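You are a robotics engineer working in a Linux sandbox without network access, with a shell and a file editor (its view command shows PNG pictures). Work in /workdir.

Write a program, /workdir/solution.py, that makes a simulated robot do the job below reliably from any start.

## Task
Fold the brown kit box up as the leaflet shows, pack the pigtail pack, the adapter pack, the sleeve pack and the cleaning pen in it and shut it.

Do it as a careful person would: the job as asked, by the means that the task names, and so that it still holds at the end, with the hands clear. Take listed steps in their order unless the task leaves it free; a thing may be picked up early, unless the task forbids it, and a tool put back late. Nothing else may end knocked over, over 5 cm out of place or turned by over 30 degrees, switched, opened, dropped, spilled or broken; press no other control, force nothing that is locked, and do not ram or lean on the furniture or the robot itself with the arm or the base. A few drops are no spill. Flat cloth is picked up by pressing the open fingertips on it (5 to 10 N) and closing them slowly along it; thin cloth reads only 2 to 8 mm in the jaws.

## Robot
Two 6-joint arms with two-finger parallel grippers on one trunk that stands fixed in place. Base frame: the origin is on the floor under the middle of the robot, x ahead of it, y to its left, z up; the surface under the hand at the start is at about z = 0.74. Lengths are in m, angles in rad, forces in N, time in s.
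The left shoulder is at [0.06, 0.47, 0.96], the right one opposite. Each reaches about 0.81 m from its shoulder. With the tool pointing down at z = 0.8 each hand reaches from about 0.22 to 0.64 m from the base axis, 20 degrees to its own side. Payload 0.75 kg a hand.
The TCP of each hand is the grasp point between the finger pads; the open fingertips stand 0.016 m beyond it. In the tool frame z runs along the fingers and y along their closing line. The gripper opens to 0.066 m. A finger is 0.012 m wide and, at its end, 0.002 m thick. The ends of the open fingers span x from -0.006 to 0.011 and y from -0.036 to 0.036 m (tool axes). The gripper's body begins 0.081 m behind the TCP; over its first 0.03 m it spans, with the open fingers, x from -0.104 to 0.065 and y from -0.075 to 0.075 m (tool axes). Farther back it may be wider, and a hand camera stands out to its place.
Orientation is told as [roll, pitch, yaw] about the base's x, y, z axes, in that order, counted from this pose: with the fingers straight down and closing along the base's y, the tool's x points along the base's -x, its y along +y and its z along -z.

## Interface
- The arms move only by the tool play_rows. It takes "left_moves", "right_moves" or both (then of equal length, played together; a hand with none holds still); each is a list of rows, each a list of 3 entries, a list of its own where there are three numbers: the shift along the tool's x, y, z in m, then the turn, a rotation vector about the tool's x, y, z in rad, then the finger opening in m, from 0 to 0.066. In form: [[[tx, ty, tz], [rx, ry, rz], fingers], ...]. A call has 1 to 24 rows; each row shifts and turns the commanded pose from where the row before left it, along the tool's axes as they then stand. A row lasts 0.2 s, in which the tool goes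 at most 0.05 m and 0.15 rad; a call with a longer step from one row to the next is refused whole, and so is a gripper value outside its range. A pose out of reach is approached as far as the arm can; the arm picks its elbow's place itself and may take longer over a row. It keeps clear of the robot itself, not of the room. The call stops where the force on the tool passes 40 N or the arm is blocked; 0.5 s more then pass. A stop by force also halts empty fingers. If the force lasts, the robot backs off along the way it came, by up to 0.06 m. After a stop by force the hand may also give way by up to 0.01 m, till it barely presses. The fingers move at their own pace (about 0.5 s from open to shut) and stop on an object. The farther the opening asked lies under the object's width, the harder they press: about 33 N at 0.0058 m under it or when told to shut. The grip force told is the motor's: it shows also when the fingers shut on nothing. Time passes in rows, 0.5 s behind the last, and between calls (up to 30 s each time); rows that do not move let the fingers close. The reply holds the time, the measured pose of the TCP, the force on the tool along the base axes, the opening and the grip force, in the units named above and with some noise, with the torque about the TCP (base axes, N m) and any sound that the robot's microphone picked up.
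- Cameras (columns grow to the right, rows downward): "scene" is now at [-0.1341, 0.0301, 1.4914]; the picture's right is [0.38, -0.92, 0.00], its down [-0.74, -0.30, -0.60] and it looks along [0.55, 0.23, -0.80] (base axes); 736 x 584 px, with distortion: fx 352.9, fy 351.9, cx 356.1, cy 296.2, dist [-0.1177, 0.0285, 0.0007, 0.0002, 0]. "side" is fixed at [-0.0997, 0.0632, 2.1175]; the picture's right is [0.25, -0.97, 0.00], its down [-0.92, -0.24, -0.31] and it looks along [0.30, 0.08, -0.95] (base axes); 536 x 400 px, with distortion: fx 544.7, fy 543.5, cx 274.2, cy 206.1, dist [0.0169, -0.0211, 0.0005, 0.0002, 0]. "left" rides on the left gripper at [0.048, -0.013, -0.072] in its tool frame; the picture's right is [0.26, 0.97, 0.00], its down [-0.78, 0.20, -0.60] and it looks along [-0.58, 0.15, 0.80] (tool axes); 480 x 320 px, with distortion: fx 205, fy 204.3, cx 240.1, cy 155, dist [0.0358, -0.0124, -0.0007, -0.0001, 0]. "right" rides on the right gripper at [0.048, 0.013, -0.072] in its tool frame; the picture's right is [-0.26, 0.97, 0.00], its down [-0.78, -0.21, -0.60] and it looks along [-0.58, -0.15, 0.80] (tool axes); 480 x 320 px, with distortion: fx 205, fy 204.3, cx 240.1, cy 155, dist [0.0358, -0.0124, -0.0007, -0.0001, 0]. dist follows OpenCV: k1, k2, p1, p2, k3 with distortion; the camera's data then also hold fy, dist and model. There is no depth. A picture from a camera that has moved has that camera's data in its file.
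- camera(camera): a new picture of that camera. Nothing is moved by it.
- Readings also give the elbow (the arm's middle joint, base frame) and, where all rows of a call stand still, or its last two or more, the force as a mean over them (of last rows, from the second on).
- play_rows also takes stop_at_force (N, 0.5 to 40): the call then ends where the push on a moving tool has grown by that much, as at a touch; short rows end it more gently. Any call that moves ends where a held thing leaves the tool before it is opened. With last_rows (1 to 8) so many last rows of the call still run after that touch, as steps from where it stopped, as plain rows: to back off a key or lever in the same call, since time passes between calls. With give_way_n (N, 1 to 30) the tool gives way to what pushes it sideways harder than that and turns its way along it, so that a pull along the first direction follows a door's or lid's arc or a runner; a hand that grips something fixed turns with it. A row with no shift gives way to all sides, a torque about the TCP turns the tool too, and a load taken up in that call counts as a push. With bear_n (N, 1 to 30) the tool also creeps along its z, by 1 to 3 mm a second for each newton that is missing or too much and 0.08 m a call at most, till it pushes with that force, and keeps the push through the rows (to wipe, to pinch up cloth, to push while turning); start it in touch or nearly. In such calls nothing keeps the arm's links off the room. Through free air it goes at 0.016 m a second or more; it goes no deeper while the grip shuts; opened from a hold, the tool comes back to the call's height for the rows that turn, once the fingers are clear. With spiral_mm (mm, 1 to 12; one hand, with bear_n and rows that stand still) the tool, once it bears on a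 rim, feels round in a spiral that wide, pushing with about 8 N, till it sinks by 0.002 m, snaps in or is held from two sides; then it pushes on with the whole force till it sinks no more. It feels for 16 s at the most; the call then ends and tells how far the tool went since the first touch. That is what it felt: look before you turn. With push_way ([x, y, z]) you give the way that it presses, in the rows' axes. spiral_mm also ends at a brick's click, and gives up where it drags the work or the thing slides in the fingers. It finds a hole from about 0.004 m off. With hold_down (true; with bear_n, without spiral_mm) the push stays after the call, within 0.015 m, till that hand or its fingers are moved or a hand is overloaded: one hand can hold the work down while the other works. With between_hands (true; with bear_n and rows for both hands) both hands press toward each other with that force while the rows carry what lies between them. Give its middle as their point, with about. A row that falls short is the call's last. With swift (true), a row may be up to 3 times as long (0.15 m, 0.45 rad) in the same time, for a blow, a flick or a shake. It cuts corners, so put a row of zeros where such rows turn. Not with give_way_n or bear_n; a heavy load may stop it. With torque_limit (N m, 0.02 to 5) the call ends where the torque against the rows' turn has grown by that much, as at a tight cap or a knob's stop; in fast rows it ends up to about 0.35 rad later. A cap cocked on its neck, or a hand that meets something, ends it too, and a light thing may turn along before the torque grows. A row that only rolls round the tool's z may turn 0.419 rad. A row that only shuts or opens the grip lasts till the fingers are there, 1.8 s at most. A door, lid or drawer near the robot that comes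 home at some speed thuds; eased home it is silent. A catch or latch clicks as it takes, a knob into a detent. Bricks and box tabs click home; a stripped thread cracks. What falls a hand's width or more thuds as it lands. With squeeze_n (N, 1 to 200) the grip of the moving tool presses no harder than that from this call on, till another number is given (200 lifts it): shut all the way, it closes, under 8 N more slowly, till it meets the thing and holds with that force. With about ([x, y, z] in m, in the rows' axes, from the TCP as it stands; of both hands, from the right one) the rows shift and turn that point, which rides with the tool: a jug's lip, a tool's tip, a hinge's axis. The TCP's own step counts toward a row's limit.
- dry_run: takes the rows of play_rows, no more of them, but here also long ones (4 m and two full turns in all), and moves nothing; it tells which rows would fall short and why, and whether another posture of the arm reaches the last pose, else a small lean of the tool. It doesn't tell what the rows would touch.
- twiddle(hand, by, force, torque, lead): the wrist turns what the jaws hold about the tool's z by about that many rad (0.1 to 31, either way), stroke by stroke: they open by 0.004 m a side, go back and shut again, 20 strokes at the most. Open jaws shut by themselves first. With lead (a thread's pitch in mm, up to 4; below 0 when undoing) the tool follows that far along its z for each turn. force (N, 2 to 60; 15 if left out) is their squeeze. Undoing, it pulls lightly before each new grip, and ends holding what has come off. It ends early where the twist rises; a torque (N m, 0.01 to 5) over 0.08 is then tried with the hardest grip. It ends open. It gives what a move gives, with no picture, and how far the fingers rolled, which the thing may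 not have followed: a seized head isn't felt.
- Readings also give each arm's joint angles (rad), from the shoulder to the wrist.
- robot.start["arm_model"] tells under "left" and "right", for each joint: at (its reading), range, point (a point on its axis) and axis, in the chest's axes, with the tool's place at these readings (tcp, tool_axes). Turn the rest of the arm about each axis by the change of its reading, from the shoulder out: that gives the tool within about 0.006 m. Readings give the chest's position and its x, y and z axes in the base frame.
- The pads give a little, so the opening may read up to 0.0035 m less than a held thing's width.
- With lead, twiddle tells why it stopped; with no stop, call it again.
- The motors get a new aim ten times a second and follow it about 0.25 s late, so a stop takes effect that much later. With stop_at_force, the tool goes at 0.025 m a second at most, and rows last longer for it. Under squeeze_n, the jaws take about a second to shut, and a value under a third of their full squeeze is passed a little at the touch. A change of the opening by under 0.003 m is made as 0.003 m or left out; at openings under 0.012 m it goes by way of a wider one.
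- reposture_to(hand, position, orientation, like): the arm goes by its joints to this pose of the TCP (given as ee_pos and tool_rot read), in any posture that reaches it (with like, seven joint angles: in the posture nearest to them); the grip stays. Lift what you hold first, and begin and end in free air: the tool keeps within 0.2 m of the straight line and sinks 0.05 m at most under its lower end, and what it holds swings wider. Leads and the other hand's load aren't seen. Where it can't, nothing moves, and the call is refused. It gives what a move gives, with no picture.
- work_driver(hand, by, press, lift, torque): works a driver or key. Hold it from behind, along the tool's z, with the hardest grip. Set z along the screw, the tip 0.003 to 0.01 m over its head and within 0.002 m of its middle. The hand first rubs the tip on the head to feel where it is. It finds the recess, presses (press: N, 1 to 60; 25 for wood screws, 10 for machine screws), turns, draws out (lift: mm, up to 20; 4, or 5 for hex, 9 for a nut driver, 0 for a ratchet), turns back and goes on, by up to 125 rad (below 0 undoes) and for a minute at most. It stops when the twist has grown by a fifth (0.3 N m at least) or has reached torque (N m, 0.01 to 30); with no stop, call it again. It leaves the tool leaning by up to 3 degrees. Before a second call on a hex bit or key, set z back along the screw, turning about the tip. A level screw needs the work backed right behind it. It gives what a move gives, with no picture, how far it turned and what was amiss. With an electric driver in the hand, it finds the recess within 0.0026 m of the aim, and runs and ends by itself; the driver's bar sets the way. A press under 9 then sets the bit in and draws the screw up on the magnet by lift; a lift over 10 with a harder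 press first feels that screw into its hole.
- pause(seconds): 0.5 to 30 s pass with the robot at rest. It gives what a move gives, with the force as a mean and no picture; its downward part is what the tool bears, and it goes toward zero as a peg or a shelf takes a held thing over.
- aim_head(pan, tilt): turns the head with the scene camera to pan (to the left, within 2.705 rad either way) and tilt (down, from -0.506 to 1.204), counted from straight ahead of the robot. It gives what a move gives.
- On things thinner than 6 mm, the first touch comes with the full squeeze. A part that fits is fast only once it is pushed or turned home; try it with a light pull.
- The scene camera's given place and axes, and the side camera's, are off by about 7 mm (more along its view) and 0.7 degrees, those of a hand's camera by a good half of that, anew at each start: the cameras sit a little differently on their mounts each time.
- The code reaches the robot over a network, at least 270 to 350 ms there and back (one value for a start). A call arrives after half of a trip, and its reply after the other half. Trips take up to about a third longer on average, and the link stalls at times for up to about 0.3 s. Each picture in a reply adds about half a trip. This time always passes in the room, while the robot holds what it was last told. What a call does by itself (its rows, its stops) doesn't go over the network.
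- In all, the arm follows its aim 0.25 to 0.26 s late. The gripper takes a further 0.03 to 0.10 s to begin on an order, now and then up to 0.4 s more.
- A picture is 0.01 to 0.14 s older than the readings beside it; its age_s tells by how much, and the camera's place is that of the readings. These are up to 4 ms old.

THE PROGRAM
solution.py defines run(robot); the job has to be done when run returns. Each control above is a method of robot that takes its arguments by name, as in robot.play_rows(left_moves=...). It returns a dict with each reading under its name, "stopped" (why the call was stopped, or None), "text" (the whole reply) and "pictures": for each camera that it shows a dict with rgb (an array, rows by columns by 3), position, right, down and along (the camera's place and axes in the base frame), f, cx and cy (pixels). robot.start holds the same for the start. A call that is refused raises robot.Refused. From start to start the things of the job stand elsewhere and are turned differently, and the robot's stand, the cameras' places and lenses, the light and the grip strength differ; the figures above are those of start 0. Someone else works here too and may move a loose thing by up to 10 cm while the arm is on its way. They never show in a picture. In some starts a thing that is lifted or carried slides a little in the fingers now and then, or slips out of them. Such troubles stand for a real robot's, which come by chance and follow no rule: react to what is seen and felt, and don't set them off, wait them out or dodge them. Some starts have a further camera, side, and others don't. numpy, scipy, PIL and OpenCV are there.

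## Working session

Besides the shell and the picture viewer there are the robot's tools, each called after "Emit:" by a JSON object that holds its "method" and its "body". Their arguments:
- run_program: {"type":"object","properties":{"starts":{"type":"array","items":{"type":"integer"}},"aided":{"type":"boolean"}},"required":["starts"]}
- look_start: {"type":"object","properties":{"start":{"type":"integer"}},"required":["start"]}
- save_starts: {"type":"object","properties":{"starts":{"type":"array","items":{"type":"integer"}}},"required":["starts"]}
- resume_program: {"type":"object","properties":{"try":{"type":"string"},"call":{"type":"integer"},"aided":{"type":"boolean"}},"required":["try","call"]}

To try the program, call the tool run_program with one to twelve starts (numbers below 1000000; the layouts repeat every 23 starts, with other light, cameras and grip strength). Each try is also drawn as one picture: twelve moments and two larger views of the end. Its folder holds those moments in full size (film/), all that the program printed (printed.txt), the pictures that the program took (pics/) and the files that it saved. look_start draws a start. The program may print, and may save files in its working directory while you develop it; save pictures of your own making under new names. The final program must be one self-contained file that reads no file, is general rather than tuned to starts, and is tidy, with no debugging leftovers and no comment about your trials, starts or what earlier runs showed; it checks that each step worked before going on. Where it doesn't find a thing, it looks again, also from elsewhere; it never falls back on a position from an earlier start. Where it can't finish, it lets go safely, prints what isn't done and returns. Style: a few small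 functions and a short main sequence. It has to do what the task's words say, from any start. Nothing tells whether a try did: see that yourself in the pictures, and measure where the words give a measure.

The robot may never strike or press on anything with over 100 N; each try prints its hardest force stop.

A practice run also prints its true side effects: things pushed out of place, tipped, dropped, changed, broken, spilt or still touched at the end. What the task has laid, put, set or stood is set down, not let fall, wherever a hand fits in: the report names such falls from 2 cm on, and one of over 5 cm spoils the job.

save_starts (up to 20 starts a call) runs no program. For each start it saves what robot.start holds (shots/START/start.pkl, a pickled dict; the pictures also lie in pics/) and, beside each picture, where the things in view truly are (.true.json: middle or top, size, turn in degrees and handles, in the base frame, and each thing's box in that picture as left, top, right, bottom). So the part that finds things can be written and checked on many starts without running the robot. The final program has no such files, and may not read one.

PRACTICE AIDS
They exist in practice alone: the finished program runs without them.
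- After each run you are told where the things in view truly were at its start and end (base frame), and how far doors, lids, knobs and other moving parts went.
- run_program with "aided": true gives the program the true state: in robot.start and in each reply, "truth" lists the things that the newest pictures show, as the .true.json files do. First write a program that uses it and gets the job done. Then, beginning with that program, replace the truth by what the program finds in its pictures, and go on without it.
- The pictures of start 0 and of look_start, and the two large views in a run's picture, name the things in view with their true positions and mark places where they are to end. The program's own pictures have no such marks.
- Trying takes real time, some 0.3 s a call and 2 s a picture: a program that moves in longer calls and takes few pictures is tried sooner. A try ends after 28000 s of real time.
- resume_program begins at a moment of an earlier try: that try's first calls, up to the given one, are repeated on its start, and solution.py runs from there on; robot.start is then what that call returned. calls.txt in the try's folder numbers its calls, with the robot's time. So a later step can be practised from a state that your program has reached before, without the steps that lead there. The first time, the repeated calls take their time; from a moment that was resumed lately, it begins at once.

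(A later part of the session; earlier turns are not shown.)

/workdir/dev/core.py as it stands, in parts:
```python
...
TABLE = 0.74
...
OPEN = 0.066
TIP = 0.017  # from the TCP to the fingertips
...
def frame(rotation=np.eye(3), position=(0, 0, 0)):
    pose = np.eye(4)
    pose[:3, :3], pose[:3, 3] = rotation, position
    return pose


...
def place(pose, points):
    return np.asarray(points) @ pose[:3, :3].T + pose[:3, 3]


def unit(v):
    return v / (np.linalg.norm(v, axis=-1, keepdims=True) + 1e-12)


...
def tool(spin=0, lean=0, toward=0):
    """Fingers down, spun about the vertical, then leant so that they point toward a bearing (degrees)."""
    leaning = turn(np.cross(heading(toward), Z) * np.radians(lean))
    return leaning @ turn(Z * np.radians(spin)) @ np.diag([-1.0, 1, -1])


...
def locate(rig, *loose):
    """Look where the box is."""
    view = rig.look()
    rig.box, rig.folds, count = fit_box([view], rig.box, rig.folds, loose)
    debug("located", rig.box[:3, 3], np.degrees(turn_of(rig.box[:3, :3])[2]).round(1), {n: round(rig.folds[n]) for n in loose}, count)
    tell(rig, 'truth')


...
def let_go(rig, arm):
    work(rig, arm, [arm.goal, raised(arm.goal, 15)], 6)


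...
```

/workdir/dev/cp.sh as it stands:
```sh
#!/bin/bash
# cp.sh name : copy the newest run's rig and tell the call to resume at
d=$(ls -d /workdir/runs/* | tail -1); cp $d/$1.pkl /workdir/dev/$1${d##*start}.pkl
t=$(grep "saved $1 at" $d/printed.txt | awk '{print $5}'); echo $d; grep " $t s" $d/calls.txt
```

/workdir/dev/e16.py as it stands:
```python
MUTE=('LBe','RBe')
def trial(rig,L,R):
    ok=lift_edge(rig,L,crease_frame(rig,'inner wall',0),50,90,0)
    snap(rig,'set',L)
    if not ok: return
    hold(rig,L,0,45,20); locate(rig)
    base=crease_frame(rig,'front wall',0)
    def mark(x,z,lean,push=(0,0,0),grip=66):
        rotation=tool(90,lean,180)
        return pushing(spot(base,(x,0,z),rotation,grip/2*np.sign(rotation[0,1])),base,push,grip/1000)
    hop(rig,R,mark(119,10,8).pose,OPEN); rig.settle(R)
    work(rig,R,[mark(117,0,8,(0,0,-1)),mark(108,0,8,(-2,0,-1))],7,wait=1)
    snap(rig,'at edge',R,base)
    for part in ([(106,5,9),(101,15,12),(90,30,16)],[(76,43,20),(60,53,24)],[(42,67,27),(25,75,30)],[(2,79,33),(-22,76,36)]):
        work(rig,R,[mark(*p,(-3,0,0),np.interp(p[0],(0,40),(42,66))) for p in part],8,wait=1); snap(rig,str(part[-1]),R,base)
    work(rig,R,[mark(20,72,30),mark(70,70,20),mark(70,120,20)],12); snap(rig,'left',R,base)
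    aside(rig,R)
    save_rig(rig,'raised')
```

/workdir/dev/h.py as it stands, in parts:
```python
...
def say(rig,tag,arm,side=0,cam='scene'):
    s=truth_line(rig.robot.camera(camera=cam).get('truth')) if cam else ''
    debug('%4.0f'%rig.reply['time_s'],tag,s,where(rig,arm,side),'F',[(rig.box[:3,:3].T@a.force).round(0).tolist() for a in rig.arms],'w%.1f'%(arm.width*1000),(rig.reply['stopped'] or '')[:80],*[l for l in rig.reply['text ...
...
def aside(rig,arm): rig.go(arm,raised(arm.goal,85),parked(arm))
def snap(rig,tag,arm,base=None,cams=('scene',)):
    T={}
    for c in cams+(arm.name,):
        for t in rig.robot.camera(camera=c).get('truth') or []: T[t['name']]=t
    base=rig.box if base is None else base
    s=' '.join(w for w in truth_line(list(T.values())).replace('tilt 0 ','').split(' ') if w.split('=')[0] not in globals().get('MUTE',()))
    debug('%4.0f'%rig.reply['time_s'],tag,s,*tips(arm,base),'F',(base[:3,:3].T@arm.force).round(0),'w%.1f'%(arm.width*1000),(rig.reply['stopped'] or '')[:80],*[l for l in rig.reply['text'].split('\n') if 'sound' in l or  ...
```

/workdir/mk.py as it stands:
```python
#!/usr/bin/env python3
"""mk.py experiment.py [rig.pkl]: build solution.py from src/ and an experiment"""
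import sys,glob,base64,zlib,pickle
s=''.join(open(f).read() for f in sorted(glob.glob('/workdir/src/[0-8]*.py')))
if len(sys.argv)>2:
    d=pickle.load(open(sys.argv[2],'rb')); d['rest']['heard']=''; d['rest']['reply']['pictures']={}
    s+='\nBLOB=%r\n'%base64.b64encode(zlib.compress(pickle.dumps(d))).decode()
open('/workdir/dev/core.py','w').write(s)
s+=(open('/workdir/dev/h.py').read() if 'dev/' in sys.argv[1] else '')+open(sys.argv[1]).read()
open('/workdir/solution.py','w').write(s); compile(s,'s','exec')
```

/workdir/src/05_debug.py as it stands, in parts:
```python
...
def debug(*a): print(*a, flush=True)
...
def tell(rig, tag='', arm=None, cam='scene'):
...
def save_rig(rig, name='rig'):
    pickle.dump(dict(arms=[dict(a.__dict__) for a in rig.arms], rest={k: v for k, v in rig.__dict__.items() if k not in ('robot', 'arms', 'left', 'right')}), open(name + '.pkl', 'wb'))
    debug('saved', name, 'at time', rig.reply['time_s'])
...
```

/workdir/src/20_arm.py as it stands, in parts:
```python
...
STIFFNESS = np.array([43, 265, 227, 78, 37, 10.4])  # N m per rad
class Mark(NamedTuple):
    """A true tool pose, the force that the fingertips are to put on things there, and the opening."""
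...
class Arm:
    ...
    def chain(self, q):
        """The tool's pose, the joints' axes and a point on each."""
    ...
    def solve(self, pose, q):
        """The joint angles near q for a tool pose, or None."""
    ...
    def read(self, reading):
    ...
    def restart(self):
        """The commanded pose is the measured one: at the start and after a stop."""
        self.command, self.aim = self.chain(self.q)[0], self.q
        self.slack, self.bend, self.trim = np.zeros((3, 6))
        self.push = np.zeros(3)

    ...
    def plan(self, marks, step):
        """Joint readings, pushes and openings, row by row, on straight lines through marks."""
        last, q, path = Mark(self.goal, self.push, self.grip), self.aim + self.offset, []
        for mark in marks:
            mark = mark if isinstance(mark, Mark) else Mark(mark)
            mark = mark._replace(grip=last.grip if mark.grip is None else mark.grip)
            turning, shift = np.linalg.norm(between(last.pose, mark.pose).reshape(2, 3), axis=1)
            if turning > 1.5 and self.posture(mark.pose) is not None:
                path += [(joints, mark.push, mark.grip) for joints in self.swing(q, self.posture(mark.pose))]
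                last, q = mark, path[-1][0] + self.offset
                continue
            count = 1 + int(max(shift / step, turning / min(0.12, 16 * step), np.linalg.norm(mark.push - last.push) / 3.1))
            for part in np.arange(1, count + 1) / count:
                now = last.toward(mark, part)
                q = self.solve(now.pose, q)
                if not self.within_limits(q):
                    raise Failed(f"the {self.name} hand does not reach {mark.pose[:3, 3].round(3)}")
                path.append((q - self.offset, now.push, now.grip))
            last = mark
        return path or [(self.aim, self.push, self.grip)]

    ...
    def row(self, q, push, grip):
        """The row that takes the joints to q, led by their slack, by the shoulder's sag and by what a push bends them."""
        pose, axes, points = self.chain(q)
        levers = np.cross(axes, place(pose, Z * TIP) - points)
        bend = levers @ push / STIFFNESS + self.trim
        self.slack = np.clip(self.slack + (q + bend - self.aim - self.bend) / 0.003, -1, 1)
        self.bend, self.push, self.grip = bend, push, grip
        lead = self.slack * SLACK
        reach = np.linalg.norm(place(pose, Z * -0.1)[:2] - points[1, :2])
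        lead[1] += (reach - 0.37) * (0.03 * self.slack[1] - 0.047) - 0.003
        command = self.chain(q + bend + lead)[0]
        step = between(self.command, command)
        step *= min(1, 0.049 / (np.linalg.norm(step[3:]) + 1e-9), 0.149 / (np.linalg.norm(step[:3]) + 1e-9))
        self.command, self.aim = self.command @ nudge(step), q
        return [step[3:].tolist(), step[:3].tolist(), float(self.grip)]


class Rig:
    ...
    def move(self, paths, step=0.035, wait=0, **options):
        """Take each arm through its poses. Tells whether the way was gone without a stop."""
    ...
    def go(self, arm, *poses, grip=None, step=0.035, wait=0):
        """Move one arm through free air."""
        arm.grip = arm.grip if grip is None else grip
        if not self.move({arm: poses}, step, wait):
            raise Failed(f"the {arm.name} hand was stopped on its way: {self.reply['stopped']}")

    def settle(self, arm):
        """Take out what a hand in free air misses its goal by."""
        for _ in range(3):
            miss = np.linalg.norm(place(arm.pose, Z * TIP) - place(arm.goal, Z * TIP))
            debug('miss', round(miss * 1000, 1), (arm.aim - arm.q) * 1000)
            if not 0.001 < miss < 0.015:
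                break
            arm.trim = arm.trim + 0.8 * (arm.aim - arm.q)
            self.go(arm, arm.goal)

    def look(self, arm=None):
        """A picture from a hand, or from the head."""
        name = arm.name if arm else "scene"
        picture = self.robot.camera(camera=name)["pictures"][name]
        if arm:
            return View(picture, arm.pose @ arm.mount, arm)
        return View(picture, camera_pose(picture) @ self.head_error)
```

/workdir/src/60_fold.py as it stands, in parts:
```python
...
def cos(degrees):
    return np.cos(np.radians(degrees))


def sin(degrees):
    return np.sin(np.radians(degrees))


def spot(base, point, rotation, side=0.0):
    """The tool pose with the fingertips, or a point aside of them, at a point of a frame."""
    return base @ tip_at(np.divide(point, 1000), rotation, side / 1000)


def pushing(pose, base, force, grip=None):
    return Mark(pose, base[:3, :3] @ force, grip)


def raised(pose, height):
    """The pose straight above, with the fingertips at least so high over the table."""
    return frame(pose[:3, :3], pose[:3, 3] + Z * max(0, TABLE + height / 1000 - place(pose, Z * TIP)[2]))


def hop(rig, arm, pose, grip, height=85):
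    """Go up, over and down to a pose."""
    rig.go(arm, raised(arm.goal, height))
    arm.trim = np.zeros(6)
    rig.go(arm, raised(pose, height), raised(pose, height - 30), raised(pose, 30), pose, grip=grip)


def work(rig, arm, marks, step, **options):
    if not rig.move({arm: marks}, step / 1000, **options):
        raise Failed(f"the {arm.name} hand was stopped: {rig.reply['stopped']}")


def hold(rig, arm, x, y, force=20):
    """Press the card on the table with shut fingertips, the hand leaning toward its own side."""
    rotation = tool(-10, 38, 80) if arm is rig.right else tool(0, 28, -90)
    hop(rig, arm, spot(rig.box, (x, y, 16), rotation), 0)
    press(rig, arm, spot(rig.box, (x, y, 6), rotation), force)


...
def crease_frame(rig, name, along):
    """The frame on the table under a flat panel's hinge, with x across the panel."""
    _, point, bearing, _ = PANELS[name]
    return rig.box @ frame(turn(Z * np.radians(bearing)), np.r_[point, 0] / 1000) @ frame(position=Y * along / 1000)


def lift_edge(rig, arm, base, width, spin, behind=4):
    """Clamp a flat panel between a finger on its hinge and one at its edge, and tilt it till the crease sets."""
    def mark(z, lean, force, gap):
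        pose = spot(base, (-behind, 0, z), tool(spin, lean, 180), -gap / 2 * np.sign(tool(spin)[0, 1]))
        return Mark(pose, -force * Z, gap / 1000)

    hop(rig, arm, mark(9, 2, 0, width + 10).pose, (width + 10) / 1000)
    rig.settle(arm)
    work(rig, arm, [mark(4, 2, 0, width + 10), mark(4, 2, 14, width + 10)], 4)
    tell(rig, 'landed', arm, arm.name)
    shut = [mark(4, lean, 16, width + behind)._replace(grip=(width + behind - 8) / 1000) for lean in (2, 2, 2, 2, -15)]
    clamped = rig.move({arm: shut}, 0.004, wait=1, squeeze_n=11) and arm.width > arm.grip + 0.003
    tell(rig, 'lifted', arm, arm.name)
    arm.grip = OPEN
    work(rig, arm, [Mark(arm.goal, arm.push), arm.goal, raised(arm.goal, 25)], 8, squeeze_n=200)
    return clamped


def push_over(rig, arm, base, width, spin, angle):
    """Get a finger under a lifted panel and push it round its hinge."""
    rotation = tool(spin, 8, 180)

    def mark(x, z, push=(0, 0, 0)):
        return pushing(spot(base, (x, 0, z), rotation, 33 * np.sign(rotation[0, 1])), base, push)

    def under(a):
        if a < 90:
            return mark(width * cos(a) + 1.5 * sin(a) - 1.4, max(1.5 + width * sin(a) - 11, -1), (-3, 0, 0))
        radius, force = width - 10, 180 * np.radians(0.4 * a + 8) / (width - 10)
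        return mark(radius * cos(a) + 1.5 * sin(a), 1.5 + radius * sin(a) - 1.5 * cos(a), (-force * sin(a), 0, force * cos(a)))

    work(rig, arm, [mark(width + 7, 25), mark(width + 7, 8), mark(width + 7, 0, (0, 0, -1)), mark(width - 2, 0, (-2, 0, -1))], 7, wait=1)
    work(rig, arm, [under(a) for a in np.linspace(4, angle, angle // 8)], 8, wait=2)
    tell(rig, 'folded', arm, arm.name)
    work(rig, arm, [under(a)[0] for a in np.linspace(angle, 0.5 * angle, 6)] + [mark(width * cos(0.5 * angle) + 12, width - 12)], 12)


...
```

```bash
cd /workdir && python3 - <<'E'
s=open('src/20_arm.py').read()
s=s.replace("        bend = levers @ push / STIFFNESS + self.trim\n","        bend = levers @ push / STIFFNESS\n").replace("self.chain(q + bend + lead)","self.chain(q + bend + lead + self.trim)")
open('src/20_arm.py','w').write(s)
s=open('src/60_fold.py').read()
a=s.index('    shut = [mark('); b=s.index('def push_over(')
s=s[:a]+'''    shut = [mark(4, lean, 16, width + behind)._replace(grip=(width + behind - 8) / 1000) for lean in (2, 2, 2, 2, -34)]
    rig.move({arm: shut}, 0.008, squeeze_n=11)
    tell(rig, 'lifted', arm, arm.name)
    work(rig, arm, [mark(6, -30, 0, width + 4), mark(20, -20, 0, width + 12), raised(mark(20, 0, 0, 66).pose, 40)], 8, squeeze_n=200)
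    return True


'''+s[b:]
open('src/60_fold.py','w').write(s)
s=open('dev/e16.py').read()
a=s.index("    for part in"); b=s.index("    work(rig,R,[mark(20,72")
s=s[:a]+'''    work(rig,R,[mark(*p,(-3,0,0)) for p in [(106,6,9),(102,17,11),(93,34,14),(80,52,17),(62,70,20)]],8); snap(rig,'A',R,base)
    work(rig,R,[mark(90,45,18),mark(108,20,18),mark(104,4,18)],12); snap(rig,'back',R,base)
    for part in ([(90,4,18),(80,25,20),(68,42,22)],[(52,55,24),(25,68,29)],[(2,72,33),(-16,70,36)]):
        work(rig,R,[mark(*p,(-3,0,0),np.interp(p[0],(0,40),(46,66))) for p in part],8,wait=1); snap(rig,str(part[-1]),R,base)
'''+s[b:]
open('dev/e16.py','w').write(s)
E
./mk.py dev/e16.py dev/ears7.pkl && dev/fake.py
```

```text
ok, about 47 s
```

Emit:
{"method": "resume_program", "body": {"try": "036_start7", "call": 135, "aided": true}}

```text
start 7: the program ran to its end; ended at 362 s after 44 calls; force stops 0; side effects: kit box is still touched; picture: runs/040_start7/film.png
truly, at the start (base frame, m): brown kit box middle [0.398, 0.134, 0.741], turned 4.0 degrees; pigtail pack middle [0.546, -0.128, 0.75], turned 83.0 degrees; brown kit box inside top [0.398, 0.136, 0.743], turned 4.0 degrees; adapter pack middle [0.391, -0.226, 0.751], turned 18.0 degrees; sleeve pack middle [0.463, -0.126, 0.749], turned 102.0 degrees; cleaning pen middle [0.318, -0.105, 0.749], turned -67.0 degrees; brown kit box left side middle [0.28, 0.125, 0.741], turned to 0.0 degrees (shut 90.0, open 0.0); brown kit box inner wall middle [0.411, -0.043, 0.741], turned to -0.0 degrees (shut 90.0, open 0.0); brown kit box left back ear middle [0.271, 0.242, 0.741], turned to 0.0 degrees (shut 90.0, open 0.0); brown kit box back wall middle [0.389, 0.252, 0.741], turned to -0.0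 degrees (shut 90.0, open 0.0); brown kit box left front ear middle [0.289, 0.008, 0.741], turned to -0.0 degrees (shut 90.0, open 0.0); brown kit box wall top middle [0.409, -0.013, 0.741], turned to -0.0 degrees (shut 90.0, open 0.0); brown kit box front wall middle [0.407, 0.016, 0.741], turned to -0.0 degrees (shut 90.0, open 0.0); brown kit box right side middle [0.515, 0.143, 0.741], turned to 0.0 degrees (shut 90.0, open 0.0); brown kit box right back ear middle [0.506, 0.261, 0.741], turned to 0.0 degrees (shut 90.0, open 0.0); brown kit box left lid wing middle [0.272, 0.36, 0.741], turned to 0.0 degrees (shut 90.0, open 0.0)
truly, at the end (base frame, m): brown kit box middle [0.355, 0.194, 0.741], turned 2.0 degrees; pigtail pack middle [0.546, -0.128, 0.75], turned 83.0 degrees; brown kit box inside top [0.355, 0.195, 0.743], turned 2.0 degrees; adapter pack middle [0.391, -0.226, 0.751], turned 18.0 degrees; sleeve pack middle [0.463, -0.126, 0.749], turned 102.0 degrees; cleaning pen middle [0.318, -0.105, 0.749], turned -67.0 degrees; brown kit box back wall middle [0.35, 0.312, 0.741], turned to 0.0 degrees (shut 90.0, open 0.0); brown kit box left back ear middle [0.277, 0.281, 0.777], turned to 86.4 degrees (shut 90.0, open 0.0); brown kit box right back ear middle [0.425, 0.285, 0.777], turned to 88.2 degrees (shut 90.0, open 0.0); brown kit box left side middle [0.253, 0.19, 0.766], turned to 67.7 degrees (shut 90.0, open 0.0); brown kit box right side middle [0.456, 0.197, 0.766], turned to 69.2 degrees (shut 90.0, open 0.0); brown kit box left front ear middle [0.284, 0.1, 0.777], turned to 84.9 degrees (shut 90.0, open 0.0); brown kit box right front ear middle [0.432, 0.107, 0.777], turned to 86.7 degrees (shut 90.0, open 0.0); brown kit box front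 wall middle [0.359, 0.075, 0.742], turned to 0.0 degrees (shut 90.0, open 0.0); brown kit box lid middle [0.346, 0.425, 0.741], turned to -0.0 degrees (shut 90.0, open 0.0); brown kit box wall top middle [0.36, 0.046, 0.742], turned to -0.4 degrees (shut 90.0, open 0.0)
truly, parts that move: brown kit box left side turns from 90 (shut) to 0 (open) degrees: 0 at the start, 0 to 67.7 on the way, 67.7 at the end; brown kit box inner wall turns from 90 (shut) to 0 (open) degrees: -0 at the start, -0 to 0.7 on the way, 0.7 at the end; brown kit box left back ear turns from 90 (shut) to 0 (open) degrees: 0 at the start, 0 to 86.5 on the way, 86.4 at the end; brown kit box back wall turns from 90 (shut) to 0 (open) degrees: -0 at the start, -0.1 to -0 on the way, 0 at the end; brown kit box left front ear turns from 90 (shut) to 0 (open) degrees: -0 at the start, -0 to 85 on the way, 84.9 at the end; brown kit box wall top turns from 90 (shut) to 0 (open) degrees: -0 at the start, -0.5 to -0 on the way, -0.4 at the end; brown kit box front wall turns from 90 (shut) to 0 (open) degrees: -0 at the start, -0 to -0 on the way, 0 at the end; brown kit box right side turns from 90 (shut) to 0 (open) degrees: 0 at the start, 0 to 69.2 on the way, 69.2 at the end
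miss 2.8 [ -5.247    7.2453 -11.4466   9.216   -1.007  -12.2556]
miss 5.1 [ -5.3532  -0.2161 -12.0369   3.8115   4.1801  -1.6625]
miss 1.8 [-0.7413 -2.8776 -0.3383  2.1442  5.1663  1.957 ]
  308 landed box [0.354, 0.193, 0.742] yaw 3.0 tilt 0 | RFe=87 LFe=85 Rs=69 Ls=68 RBe=88 LBe=86  tip [   0.2 -181.2    1. ] goal [  -0.  -181.4    3. ] F [ 2. -5. 20.] w 60.1 
  312 lifted box [0.355, 0.193, 0.742] yaw 2.0 tilt 0 | IW=1 RFe=87 LFe=85 Rs=69 Ls=68 RBe=88 LBe=86  tip [   0.5 -168.3   14.2] goal [   0.  -172.1   18. ] F [ 2. -3.  7.] w 41.1 
 316 set box [0.354, 0.194, 0.742] yaw 2.0 | IW=1 RFe=87 LFe=85 Rs=69 Ls=68 [   1.7 -219.    43.4] [   1.8 -156.7   42.4] F [-6. 11.  2.] w62.4 
located [0.3607 0.1925 0.74  ] 2.4 {} 242
  324 truth box [0.354, 0.194, 0.741] yaw 2.0 tilt 0 | LBe=86 RBe=88 Ls=68 Rs=69 LFe=85 RFe=87 
miss 2.1 [ -3.9407  -3.8194  12.9767   4.073  -16.5252  -3.5235]
miss 2.0 [-2.2483 -4.6989  3.8697  1.014  -3.1611  0.0036]
miss 3.3 [ 0.3281 -4.4349 -1.6628  1.5197  1.6582 -1.915 ]
 335 at edge box [0.355, 0.194, 0.741] yaw 2.0 | IW=1 LFe=85 RFe=87 Ls=68 Rs=69 [100.1  -3.8   3.8] [35.1 -4.5 13.9] F [10. -7.  2.] w65.8 
 340 A box [0.355, 0.194, 0.741] yaw 2.0 | LFe=85 Ls=68 RFe=87 Rs=69 IW=1 [50.4 -7.1 78.7] [-10.8  -8.5 102.9] F [ 5. -4. -1.] w65.8 
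 343 back box [0.355, 0.194, 0.741] yaw 2.0 | IW=1 RFe=87 Ls=68 LFe=85 Rs=69 [104.4   3.5   7.9] [42.   3.6 28.8] F [ 8. -6.  2.] w65.8 
 347 (68, 42, 22) box [0.355, 0.194, 0.741] yaw 2.0 | LFe=85 IW=1 RFe=87 Ls=68 Rs=69 [56.9 -5.3 49.4] [-3.5 -6.5 75.3] F [-0.  1. -5.] w65.8 
 350 (25, 68, 29) box [0.355, 0.194, 0.741] yaw 2.0 | LFe=85 RFe=87 Ls=68 Rs=69 IW=1 [15.4 -6.8 72.8] [-35.6  -7.9 102.4] F [ 9. -8.  2.] w59.0 
 353 (-16, 70, 36) box [0.355, 0.194, 0.741] yaw 2.0 | LFe=85 RFe=87 Ls=68 Rs=69 IW=1 [-24.3  -6.6  75.7] [-62.2  -7.4 104. ] F [11. -7.  2.] w47.3 
 358 left box [0.355, 0.194, 0.741] yaw 2.0 | Ls=68 Rs=69 RFe=87 LFe=85 IW=1 [ 70.6   3.8 124.4] [  8.8   4.1 147.5] F [-1.  1. -4.] w66.0 
saved raised at time 362.3
```

```bash
cd /workdir && python3 - <<'E'
s=open('src/20_arm.py').read()
a=s.index('    def settle('); b=s.index('    def look(')
s=s[:a]+s[b:]
s=s.replace(" + self.trim","").replace("self.slack, self.bend, self.trim = np.zeros((3, 6))","self.slack, self.bend = np.zeros((2, 6))")
open('src/20_arm.py','w').write(s)
s=open('src/60_fold.py').read()
s=s.replace("    arm.trim = np.zeros(6)\n","")
a=s.index('def lift_edge('); b=s.index('def push_over(')
s=s[:a]+'''def lift_edge(rig, arm, base, width, spin, tilt=34):
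    """Clamp a flat panel between a finger behind its hinge and one at its edge, and tilt it so that the crease sets."""
    inner = -np.sign(tool(spin)[0, 1]) / 2

    def mark(z, lean, force, gap, short=0):
        return Mark(spot(base, (x, 0, z), tool(spin, lean, 180), inner * gap), -force * Z, (gap - short) / 1000)

    x, wide = -5, min(width + 13, 66)
    hop(rig, arm, mark(12, 3, 0, wide).pose, wide / 1000)
    work(rig, arm, [mark(4, 3, 0, wide), mark(4, 3, 15, wide)], 4)
    landed = 1000 * place(np.linalg.solve(base, arm.pose), (0, inner * arm.width, TIP))[0]
    tell(rig, 'landed %.1f' % landed, arm, arm.name)
    gap = width - landed
    work(rig, arm, [mark(4, 3, 16, gap, 8)], 2, wait=3, squeeze_n=10)
    tell(rig, 'clamped', arm, arm.name)
    clamped = arm.width > arm.grip + 0.003
    if clamped:
        rig.move({arm: [mark(4, -tilt, 14, gap, 8)]}, 0.008)
        tell(rig, 'lifted', arm, arm.name)
        clamped = arm.width > arm.grip + 0.002
    lean = -0.7 * tilt * clamped
    work(rig, arm, [mark(6, lean, 0, gap), mark(16, lean, 0, min(gap + 8, 66)), mark(45, 0, 0, 66)], 8, squeeze_n=200)
    return clamped


'''+s[b:]
open('src/60_fold.py','w').write(s)
s=open('dev/e16.py').read()
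s=s.replace(",50,90,0)",",50,90)").replace("; rig.settle(R)","").replace("mark(117,0,8,(0,0,-1)),mark(108,0,8,(-2,0,-1))","mark(117,0,8,(0,0,-3)),mark(108,0,8,(-2,0,-2))")
open('dev/e16.py','w').write(s)
E
./mk.py dev/e16.py dev/ears7.pkl && dev/fake.py
```

```text
ok, about 14 s
```

Emit:
{"method": "resume_program", "body": {"try": "036_start7", "call": 135, "aided": true}}

```text
start 7: the program ran to its end; ended at 313 s after 9 calls; force stops 0; side effects: none; picture: runs/041_start7/film.png
truly, at the start (base frame, m): brown kit box middle [0.398, 0.134, 0.741], turned 4.0 degrees; pigtail pack middle [0.546, -0.128, 0.75], turned 83.0 degrees; brown kit box inside top [0.398, 0.136, 0.743], turned 4.0 degrees; adapter pack middle [0.391, -0.226, 0.751], turned 18.0 degrees; sleeve pack middle [0.463, -0.126, 0.749], turned 102.0 degrees; cleaning pen middle [0.318, -0.105, 0.749], turned -67.0 degrees; brown kit box left side middle [0.28, 0.125, 0.741], turned to 0.0 degrees (shut 90.0, open 0.0); brown kit box inner wall middle [0.411, -0.043, 0.741], turned to -0.0 degrees (shut 90.0, open 0.0); brown kit box left back ear middle [0.271, 0.242, 0.741], turned to 0.0 degrees (shut 90.0, open 0.0); brown kit box back wall middle [0.389, 0.252, 0.741], turned to -0.0 degrees (shut 90.0, open 0.0); brown kit box left front ear middle [0.289, 0.008, 0.741], turned to -0.0 degrees (shut 90.0, open 0.0); brown kit box wall top middle [0.409, -0.013, 0.741], turned to -0.0 degrees (shut 90.0, open 0.0); brown kit box front wall middle [0.407, 0.016, 0.741], turned to -0.0 degrees (shut 90.0, open 0.0); brown kit box right side middle [0.515, 0.143, 0.741], turned to 0.0 degrees (shut 90.0, open 0.0); brown kit box right back ear middle [0.506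, 0.261, 0.741], turned to 0.0 degrees (shut 90.0, open 0.0); brown kit box left lid wing middle [0.272, 0.36, 0.741], turned to 0.0 degrees (shut 90.0, open 0.0)
truly, at the end (base frame, m): brown kit box middle [0.354, 0.195, 0.742], turned 3.0 degrees; pigtail pack middle [0.546, -0.128, 0.75], turned 83.0 degrees; brown kit box inside top [0.354, 0.197, 0.743], turned 3.0 degrees; adapter pack middle [0.391, -0.226, 0.751], turned 18.0 degrees; sleeve pack middle [0.463, -0.126, 0.749], turned 102.0 degrees; cleaning pen middle [0.318, -0.105, 0.749], turned -67.0 degrees; brown kit box inner wall middle [0.362, 0.018, 0.742], turned to 1.0 degrees (shut 90.0, open 0.0); brown kit box wall top middle [0.36, 0.047, 0.742], turned to -0.0 degrees (shut 90.0, open 0.0); brown kit box front wall middle [0.359, 0.077, 0.742], turned to -0.0 degrees (shut 90.0, open 0.0); brown kit box right front ear middle [0.431, 0.109, 0.777], turned to 86.7 degrees (shut 90.0, open 0.0); brown kit box left front ear middle [0.283, 0.101, 0.777], turned to 84.9 degrees (shut 90.0, open 0.0); brown kit box right side middle [0.455, 0.2, 0.766], turned to 69.2 degrees (shut 90.0, open 0.0); brown kit box left side middle [0.252, 0.191, 0.766], turned to 67.7 degrees (shut 90.0, open 0.0); brown kit box right back ear middle [0.423, 0.288, 0.777], turned to 88.2 degrees (shut 90.0, open 0.0); brown kit box left back ear middle [0.275, 0.282, 0.777], turned to 86.4 degrees (shut 90.0, open 0.0); brown kit box back wall middle [0.348, 0.314, 0.741], turned to 0.0 degrees (shut 90.0, open 0.0)
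truly, parts that move: brown kit box left side turns from 90 (shut) to 0 (open) degrees: 0 at the start, 0 to 67.7 on the way, 67.7 at the end; brown kit box inner wall turns from 90 (shut) to 0 (open) degrees: -0 at the start, -0 to 1 on the way, 1 at the end; brown kit box left back ear turns from 90 (shut) to 0 (open) degrees: 0 at the start, 0 to 86.5 on the way, 86.4 at the end; brown kit box back wall turns from 90 (shut) to 0 (open) degrees: -0 at the start, -0.1 to -0 on the way, 0 at the end; brown kit box left front ear turns from 90 (shut) to 0 (open) degrees: -0 at the start, -0 to 85 on the way, 84.9 at the end; brown kit box wall top turns from 90 (shut) to 0 (open) degrees: -0 at the start, -0.1 to -0 on the way, -0 at the end; brown kit box front wall turns from 90 (shut) to 0 (open) degrees: -0 at the start, -0 to -0 on the way, -0 at the end; brown kit box right side turns from 90 (shut) to 0 (open) degrees: 0 at the start, 0 to 69.2 on the way, 69.2 at the end
  305 landed -6.5 box [0.354, 0.193, 0.742] yaw 3.0 tilt 0 | LFe=85 RFe=87 Ls=68 Rs=69 LBe=86 RBe=88  tip [  -2.3 -175.6    1.1] goal [  -0.  -177.8    2.4] F [-2.  4. 24.] w 61.4 
  308 clamped box [0.354, 0.192, 0.742] yaw 3.0 tilt 0 | LFe=85 RFe=87 Ls=68 Rs=69 LBe=86 RBe=88  tip [  -2.7 -175.8    0.7] goal [  -0.  -174.6    2.5] F [  5. -11.   8.] w 51.2 
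 312 set box [0.354, 0.195, 0.742] yaw 3.0 | IW=1 RFe=87 LFe=85 Rs=69 Ls=68 [  -0.8 -212.7   46.1] [  -1.  -148.    46.2] F [ 1. -1. -4.] w64.7
```

```bash
cd /workdir && python3 - <<'E'
s=open('src/60_fold.py').read()
a=s.index('def lift_edge('); b=s.index('def push_over(')
s=s[:a]+'''def lift_edge(rig, arm, base, width, spin, angle=48, force=7):
    """Press a fingertip against a flat panel's edge and carry the edge up, so that the crease sets a little."""
    rotation = tool(spin, 8, 180)

    def mark(x, z, push=(0, 0, 0)):
        return pushing(spot(base, (x, 0, z), rotation, 33 * np.sign(rotation[0, 1])), base, push)

    hop(rig, arm, mark(width + 10, 9).pose, OPEN)
    work(rig, arm, [mark(width + 9, 0, (0, 0, -4))], 3)
    work(rig, arm, [mark(width, 0, (-1, 0, -4)), mark(width - 1, 0, (-force, 0, -3))], 3)
    x, _, z = 1000 * place(np.linalg.solve(base, arm.pose), (0, 0.033 * np.sign(rotation[0, 1]), TIP))
    snap(rig, 'edge', arm, base)
    arc = [mark(x - width + (width - 1 - a / 12) * cos(a), z + (width - 1 - a / 12) * sin(a), (-force * cos(a), 0, -force * sin(a)))
           for a in np.linspace(0, angle, 9)]
    work(rig, arm, arc, 8)
    snap(rig, 'lifted', arm, base)
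    work(rig, arm, [mark(width + 10, 28)], 10)
    snap(rig, 'off', arm, base)
    return True


'''+s[b:]
open('src/60_fold.py','w').write(s)
E
cat > dev/e16.py <<'E'
MUTE=('LBe','RBe')
def trial(rig,L,R):
    hold(rig,L,0,45,20); locate(rig)
    base=crease_frame(rig,'front wall',0)
    lift_edge(rig,R,base@frame(position=X*.0565),53.5,90,60)
    def mark(x,z,lean,push=(0,0,0),grip=66):
        rotation=tool(90,lean,180)
        return pushing(spot(base,(x,0,z),rotation,grip/2*np.sign(rotation[0,1])),base,push,grip/1000)
    work(rig,R,[mark(116,20,18),mark(112,3,18)],12)
    for part in ([(100,3,18),(91,25,20),(76,45,22)],[(55,60,24),(25,72,29)],[(2,75,33),(-18,73,36)]):
        work(rig,R,[mark(*p,(-3,0,0),np.interp(p[0],(0,40),(46,66))) for p in part],8,wait=1); snap(rig,str(part[-1]),R,base)
    work(rig,R,[mark(20,72,30),mark(70,70,20),mark(70,120,20)],12); snap(rig,'left',R,base)
    aside(rig,R)
    save_rig(rig,'raised')
E
./mk.py dev/e16.py dev/ears7.pkl && dev/fake.py
```

```text
ok, about 36 s
```

Emit:
{"method": "resume_program", "body": {"try": "036_start7", "call": 135, "aided": true}}

```text
start 7: the program ran to its end; ended at 344 s after 31 calls; force stops 0; side effects: kit box is still touched; picture: runs/042_start7/film.png
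truly, at the start (base frame, m): brown kit box middle [0.398, 0.134, 0.741], turned 4.0 degrees; pigtail pack middle [0.546, -0.128, 0.75], turned 83.0 degrees; brown kit box inside top [0.398, 0.136, 0.743], turned 4.0 degrees; adapter pack middle [0.391, -0.226, 0.751], turned 18.0 degrees; sleeve pack middle [0.463, -0.126, 0.749], turned 102.0 degrees; cleaning pen middle [0.318, -0.105, 0.749], turned -67.0 degrees; brown kit box left side middle [0.28, 0.125, 0.741], turned to 0.0 degrees (shut 90.0, open 0.0); brown kit box inner wall middle [0.411, -0.043, 0.741], turned to -0.0 degrees (shut 90.0, open 0.0); brown kit box left back ear middle [0.271, 0.242, 0.741], turned to 0.0 degrees (shut 90.0, open 0.0); brown kit box back wall middle [0.389, 0.252, 0.741], turned to -0.0 degrees (shut 90.0, open 0.0); brown kit box left front ear middle [0.289, 0.008, 0.741], turned to -0.0 degrees (shut 90.0, open 0.0); brown kit box wall top middle [0.409, -0.013, 0.741], turned to -0.0 degrees (shut 90.0, open 0.0); brown kit box front wall middle [0.407, 0.016, 0.741], turned to -0.0 degrees (shut 90.0, open 0.0); brown kit box right side middle [0.515, 0.143, 0.741], turned to 0.0 degrees (shut 90.0, open 0.0); brown kit box right back ear middle [0.506, 0.261, 0.741], turned to 0.0 degrees (shut 90.0, open 0.0); brown kit box left lid wing middle [0.272, 0.36, 0.741], turned to 0.0 degrees (shut 90.0, open 0.0)
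truly, at the end (base frame, m): brown kit box middle [0.358, 0.198, 0.741], turned 4.0 degrees; pigtail pack middle [0.546, -0.128, 0.75], turned 83.0 degrees; brown kit box inside top [0.358, 0.2, 0.743], turned 4.0 degrees; adapter pack middle [0.391, -0.226, 0.751], turned 18.0 degrees; sleeve pack middle [0.463, -0.126, 0.749], turned 102.0 degrees; cleaning pen middle [0.318, -0.105, 0.749], turned -67.0 degrees; brown kit box back wall middle [0.35, 0.316, 0.741], turned to 0.0 degrees (shut 90.0, open 0.0); brown kit box left back ear middle [0.276, 0.282, 0.778], turned to 86.5 degrees (shut 90.0, open 0.0); brown kit box right back ear middle [0.426, 0.292, 0.777], turned to 88.3 degrees (shut 90.0, open 0.0); brown kit box left side middle [0.256, 0.19, 0.766], turned to 65.8 degrees (shut 90.0, open 0.0); brown kit box right side middle [0.46, 0.205, 0.766], turned to 66.8 degrees (shut 90.0, open 0.0); brown kit box front wall middle [0.366, 0.09, 0.762], turned to 50.2 degrees (shut 90.0, open 0.0); brown kit box left front ear middle [0.289, 0.102, 0.778], turned to 85.0 degrees (shut 90.0, open 0.0); brown kit box right front ear middle [0.44, 0.114, 0.777], turned to 86.9 degrees (shut 90.0, open 0.0); brown kit box wall top middle [0.368, 0.071, 0.785], turned to 3.2 degrees (shut 90.0, open 0.0); brown kit box lid middle [0.341, 0.429, 0.742], turned to -0.0 degrees (shut 90.0, open 0.0)
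truly, parts that move: brown kit box left side turns from 90 (shut) to 0 (open) degrees: 0 at the start, 0 to 67.7 on the way, 65.8 at the end; brown kit box inner wall turns from 90 (shut) to 0 (open) degrees: -0 at the start, -0 to 20.8 on the way, 7.3 at the end; brown kit box left back ear turns from 90 (shut) to 0 (open) degrees: 0 at the start, 0 to 86.5 on the way, 86.5 at the end; brown kit box back wall turns from 90 (shut) to 0 (open) degrees: -0 at the start, -0.1 to -0 on the way, 0 at the end; brown kit box left front ear turns from 90 (shut) to 0 (open) degrees: -0 at the start, -0 to 115.8 on the way, 85 at the end; brown kit box wall top turns from 90 (shut) to 0 (open) degrees: -0 at the start, -0.1 to 15.3 on the way, 3.2 at the end; brown kit box front wall turns from 90 (shut) to 0 (open) degrees: -0 at the start, -0 to 98.8 on the way, 50.2 at the end; brown kit box right side turns from 90 (shut) to 0 (open) degrees: 0 at the start, 0 to 69.2 on the way, 66.8 at the end
located [0.3605 0.1922 0.74  ] 2.9 {} 235
  305 truth box [0.354, 0.193, 0.741] yaw 3.0 tilt 0 | LBe=86 RBe=88 Ls=68 Rs=69 LFe=85 RFe=87 
 315 edge box [0.355, 0.194, 0.741] yaw 3.0 | Ls=68 RFe=87 LFe=85 Rs=69 [52.2  0.6 -0.9] [-13.2   0.8   8. ] F [25. -9.  3.] w66.0 
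 319 lifted box [0.357, 0.198, 0.741] yaw 4.0 | IW=21 WT=15 RFe=87 LFe=85 Ls=68 Rs=69 [39.3  7.8 30.1] [-26.4   9.1  36.3] F [ 29. -14.   8.] w66.0 
 321 off box [0.358, 0.198, 0.741] yaw 4.0 | IW=6 WT=2 Ls=68 Rs=69 LFe=85 RFe=87 [64.6  3.8 29.2] [-0.6  3.7 38.3] F [-12.  10.  -3.] w65.8 
 327 (76, 45, 22) box [0.358, 0.198, 0.741] yaw 4.0 | IW=18 WT=14 FW=21 LFe=85 RFe=87 Ls=68 Rs=69 [74.5  2.  46.4] [13.3  1.1 71. ] F [ 0.  2. -5.] w66.0 
 331 (25, 72, 29) box [0.358, 0.198, 0.741] yaw 4.0 | IW=11 WT=8 FW=68 LFe=85 RFe=87 Ls=68 Rs=69 [17.9 -1.7 74.4] [-32.1  -2.8 102.6] F [ 6. -2.  2.] w57.5 
 334 (-18, 73, 36) box [0.358, 0.198, 0.741] yaw 4.0 | IW=11 WT=9 FW=99 LFe=116 RFe=118 Ls=66 Rs=67 [-23.1  -5.   74.4] [-61.1  -5.7 102.2] F [14. -8.  3.] w47.1 
 339 left box [0.358, 0.198, 0.741] yaw 4.0 | IW=7 WT=3 Ls=66 Rs=67 FW=50 LFe=85 RFe=87 [ 71.    2.  120.5] [  8.9   2.3 142.8] F [-2.  1. -5.] w66.0 
saved raised at time 343.4
```

```bash
cd /workdir && dev/cp.sh raised; cat > dev/e18.py <<'E'
MUTE=('LBe','RBe')
def trial(rig,L,R):
    rig.folds.update({'front wall':50,'wall top':3,'inner wall':7}); locate(rig,'front wall')
    d=np.array([.36,.115,TABLE])-rig.box[:3,3]; p=L.goal; f=18*(.35*unit(d)-Z)
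    work(rig,L,[Mark(p,f),Mark(frame(position=d)@p,f),Mark(frame(position=d)@p,-18*Z)],8)
    debug(L.force); rig.box=frame(position=d)@rig.box; locate(rig,'front wall'); say(rig,'holder',L,cam=None)
    save_rig(rig,'near')
    base=crease_frame(rig,'front wall',0)
    def mark(x,z,lean,grip,push=(0,0,0)):
        rotation=tool(90,lean,180)
        return pushing(spot(base,(x,0,z),rotation,-grip/2*np.sign(rotation[0,1])),base,push,grip/1000)
    hop(rig,R,mark(78,78,50,40).pose,.04,130)
    for part in ([(58,78,50,40),(36,91,50,42),(13,95,52,45)],[(-10,93,52,50),(-31,85,52,53)],[(-40,73,42,53),(-43,60,33,53)],[(-41,45,24,47),(-34,31,15,37)],[(-26,23,8,28),(-18,19,3,20)],[(-8.4,18,0,10)]):
        work(rig,R,[mark(*p) for p in part],8,wait=1); snap(rig,str(part[-1]),R,base)
    R.grip=0; rig.move({R:[R.goal]},wait=3); snap(rig,'shut',R,base)
    R.grip=.03; rig.move({R:[R.goal]},wait=3); snap(rig,'open',R,base)
    rig.go(R,raised(R.goal,90),step=.015); aside(rig,R); let_go(rig,L); aside(rig,L);snap(rig,'end',R,base)
    save_rig(rig,'rolled')
E
./mk.py dev/e18.py dev/raised7.pkl && dev/fake.py
```

```text
/workdir/runs/042_start7
166 343.4 s play_rows
ok, about 34 s
```

Emit:
{"method": "resume_program", "body": {"try": "042_start7", "call": 166, "aided": true}}

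```text
start 7: the program ran to its end; ended at 391 s after 37 calls; force stops 0; side effects: none; picture: runs/043_start7/film.png
truly, at the start (base frame, m): brown kit box middle [0.398, 0.134, 0.741], turned 4.0 degrees; pigtail pack middle [0.546, -0.128, 0.75], turned 83.0 degrees; brown kit box inside top [0.398, 0.136, 0.743], turned 4.0 degrees; adapter pack middle [0.391, -0.226, 0.751], turned 18.0 degrees; sleeve pack middle [0.463, -0.126, 0.749], turned 102.0 degrees; cleaning pen middle [0.318, -0.105, 0.749], turned -67.0 degrees; brown kit box left side middle [0.28, 0.125, 0.741], turned to 0.0 degrees (shut 90.0, open 0.0); brown kit box inner wall middle [0.411, -0.043, 0.741], turned to -0.0 degrees (shut 90.0, open 0.0); brown kit box left back ear middle [0.271, 0.242, 0.741], turned to 0.0 degrees (shut 90.0, open 0.0); brown kit box back wall middle [0.389, 0.252, 0.741], turned to -0.0 degrees (shut 90.0, open 0.0); brown kit box left front ear middle [0.289, 0.008, 0.741], turned to -0.0 degrees (shut 90.0, open 0.0); brown kit box wall top middle [0.409, -0.013, 0.741], turned to -0.0 degrees (shut 90.0, open 0.0); brown kit box front wall middle [0.407, 0.016, 0.741], turned to -0.0 degrees (shut 90.0, open 0.0); brown kit box right side middle [0.515, 0.143, 0.741], turned to 0.0 degrees (shut 90.0, open 0.0); brown kit box right back ear middle [0.506, 0.261, 0.741], turned to 0.0 degrees (shut 90.0, open 0.0); brown kit box left lid wing middle [0.272, 0.36, 0.741], turned to 0.0 degrees (shut 90.0, open 0.0)
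truly, at the end (base frame, m): brown kit box middle [0.348, 0.114, 0.742], turned 4.0 degrees; pigtail pack middle [0.546, -0.128, 0.75], turned 83.0 degrees; brown kit box inside top [0.348, 0.115, 0.743], turned 4.0 degrees; adapter pack middle [0.391, -0.226, 0.751], turned 18.0 degrees; sleeve pack middle [0.463, -0.126, 0.749], turned 102.0 degrees; cleaning pen middle [0.318, -0.105, 0.749], turned -67.0 degrees; brown kit box left lid wing middle [0.226, 0.341, 0.742], turned to 0.0 degrees (shut 90.0, open 0.0); brown kit box left back ear middle [0.264, 0.199, 0.779], turned to 86.2 degrees (shut 90.0, open 0.0); brown kit box lid middle [0.334, 0.344, 0.741], turned to 0.0 degrees (shut 90.0, open 0.0); brown kit box lid flap middle [0.327, 0.453, 0.742], turned to 0.0 degrees (shut 90.0, open 0.0); brown kit box back wall middle [0.341, 0.232, 0.742], turned to -0.0 degrees (shut 90.0, open 0.0); brown kit box right back ear middle [0.421, 0.208, 0.779], turned to 88.0 degrees (shut 90.0, open 0.0); brown kit box right lid wing middle [0.441, 0.355, 0.742], turned to 0.0 degrees (shut 90.0, open 0.0); brown kit box left side middle [0.244, 0.107, 0.765], turned to 61.3 degrees (shut 90.0, open 0.0); brown kit box right side middle [0.452, 0.12, 0.765], turned to 61.3 degrees (shut 90.0, open 0.0); brown kit box inner wall middle [0.354, 0.026, 0.805], turned to 7.9 degrees (shut 90.0, open 0.0)
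truly, parts that move: brown kit box left side turns from 90 (shut) to 0 (open) degrees: 0 at the start, 0 to 67.7 on the way, 61.3 at the end; brown kit box inner wall turns from 90 (shut) to 0 (open) degrees: -0 at the start, -0 to 20.8 on the way, 7.9 at the end; brown kit box left back ear turns from 90 (shut) to 0 (open) degrees: 0 at the start, 0 to 86.5 on the way, 86.2 at the end; brown kit box back wall turns from 90 (shut) to 0 (open) degrees: -0 at the start, -0.1 to -0 on the way, -0 at the end; brown kit box left front ear turns from 90 (shut) to 0 (open) degrees: -0 at the start, -0 to 171.2 on the way, 99.7 at the end; brown kit box wall top turns from 90 (shut) to 0 (open) degrees: -0 at the start, -0.1 to 139.6 on the way, 81 at the end; brown kit box front wall turns from 90 (shut) to 0 (open) degrees: -0 at the start, -0 to 108.2 on the way, 62 at the end; brown kit box right side turns from 90 (shut) to 0 (open) degrees: 0 at the start, 0 to 69.2 on the way, 61.3 at the end
located [0.3654 0.1965 0.74  ] 4.4 {'front wall': 51} 201
  343 truth box [0.358, 0.198, 0.741] yaw 4.0 tilt 0 | LBe=86 RBe=88 Ls=66 Rs=67 FW=50 LFe=85 RFe=87 WT=3 
[-2.6 -0.5 22.2]
located [0.3547 0.1124 0.74  ] 3.9 {'front wall': 48} 209
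  349 truth box [0.347, 0.113, 0.741] yaw 4.0 tilt 0 | LBe=86 RBe=88 Ls=66 Rs=67 LFe=85 FW=47 RFe=86 WT=3 
 349 holder  [-6.9 42.3  3.3] F [[-3.0, -0.0, 22.0], [3.0, 2.0, 2.0]] w0.0 
saved near at time 348.8
 358 (13, 95, 52, 45) box [0.347, 0.113, 0.741] yaw 4.0 | IW=7 WT=4 FW=79 RFe=86 LFe=85 Ls=66 Rs=67 [41.5  2.4 59.7] [13.1  2.3 95.6] F [ 5. -5.  2.] w45.8 
 361 (-31, 85, 52, 53) box [0.347, 0.113, 0.741] yaw 4.0 | WT=12 IW=15 FW=99 RFe=114 LFe=112 Ls=65 Rs=66 [ 4.   4.6 44.5] [-27.9   4.3  85.2] F [ 7. -4.  4.] w51.7 
 364 (-43, 60, 33, 53) box [0.347, 0.113, 0.741] yaw 4.0 | WT=29 IW=20 FW=107 RFe=141 LFe=140 Ls=62 Rs=63 [-3.7  4.2 40. ] [-47.3   4.3  69.3] F [ 3. -3.  7.] w52.5 
 367 (-34, 31, 15, 37) box [0.347, 0.113, 0.741] yaw 4.0 | WT=55 IW=20 FW=108 RFe=154 LFe=154 Ls=63 Rs=63 [-11.5   4.   41. ] [-48.3   4.3  52.8] F [-0. -3. 10.] w38.7 
 369 (-18, 19, 3, 20) box [0.347, 0.113, 0.741] yaw 4.0 | WT=117 FW=105 IW=13 RFe=171 LFe=171 Ls=61 Rs=61 [-8.6  3.6 34. ] [-29.3   3.5  35.8] F [ 3. -4. 10.] w20.8 
 372 (-8.4, 18, 0, 10) box [0.347, 0.113, 0.741] yaw 4.0 | WT=140 FW=96 RFe=169 LFe=169 Ls=61 Rs=61 [-4.7  3.4 36.4] [-19.5   3.4  36.7] F [ 8. -7. 14.] w14.8 
 374 shut box [0.347, 0.113, 0.741] yaw 4.0 | WT=140 FW=96 RFe=169 LFe=169 Ls=61 Rs=61 [-4.6  3.5 36.4] [-19.4   3.5  36.7] F [ 7. -6. 14.] w14.8 
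 377 open box [0.347, 0.113, 0.741] yaw 4.0 | IW=12 WT=134 FW=79 RFe=162 LFe=162 Ls=61 Rs=61 [ 7.3  1.5 25. ] [-22.6   1.5  25.1] F [ 7. -5.  4.] w29.9 
 390 end box [0.348, 0.114, 0.742] yaw 4.0 | Ls=61 Rs=61 IW=8 [ 387.1 -119.6  321.3] [ 360.2 -132.6  321.3] F [-1.  2. -2.] w29.9 
saved rolled at time 389.6
```

```bash
cd /workdir && grep -H "Rs=1[2-9][0-9]" runs/0[12]*/printed.txt | cut -c6-230 | tail -20; cat dev/e8.py
```

```text
def run(robot):
    rig=load_rig(robot,BLOB); L,R=rig.arms
    RR=Rb(rig,0,35,90)
    rig.go(R,tip_at(B(rig,10,-50,100),RR),tip_at(B(rig,10,-50,12),RR),grip=0)
    R.push=-Z*22; rig.move({R:[tip_at(B(rig,10,-50,3),RR)]},step=.004,ramp=8); say(rig,'hold',R,0,None)
    for lean,force in ((8,10),):
        debug('---',lean,force)
        RL=Rb(rig,-90,lean,0); side=-0.033
        def T(x,z): return tip_at(B(rig,x,10,z),RL,side)
        def A(a,r=52,d=0): a=np.radians(a); return T(-91.5-r*np.cos(a)-d*np.sin(a),1.5+r*np.sin(a)-d*np.cos(a))
        rig.go(L,T(-153,60),T(-153,10),grip=OPEN)
        L.push=Fb(rig,0,0,-2); rig.move({L:[T(-153,0)]},step=.004,ramp=3); say(rig,'down',L,side,None)
        L.push=Fb(rig,force,0,-1); R.push=Fb(rig,-force/2,0,-22); rig.move({L:[T(-143.5,0)],R:[]},step=.003,ramp=6); say(rig,'edge',L,side,None)
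        for a in (4,8,12,16,20,25,30,35,40,45):
            L.push=Fb(rig,force*np.cos(np.radians(a)),0,-force*np.sin(np.radians(a))*.5)
            rig.move({L:[A(a,d=1.5)]},step=.001,ramp=4); say(rig,a,L,side,'left')
            if np.hypot(*(where(rig,L,side)[[0,2]]+[91.5,0]))<42: break
        L.push=Fb(rig,0,0,0); R.push=-Z*22; rig.move({L:[A(a,70)],R:[]},step=.006); say(rig,'released',L,side,'left')
    save_rig(rig)
```

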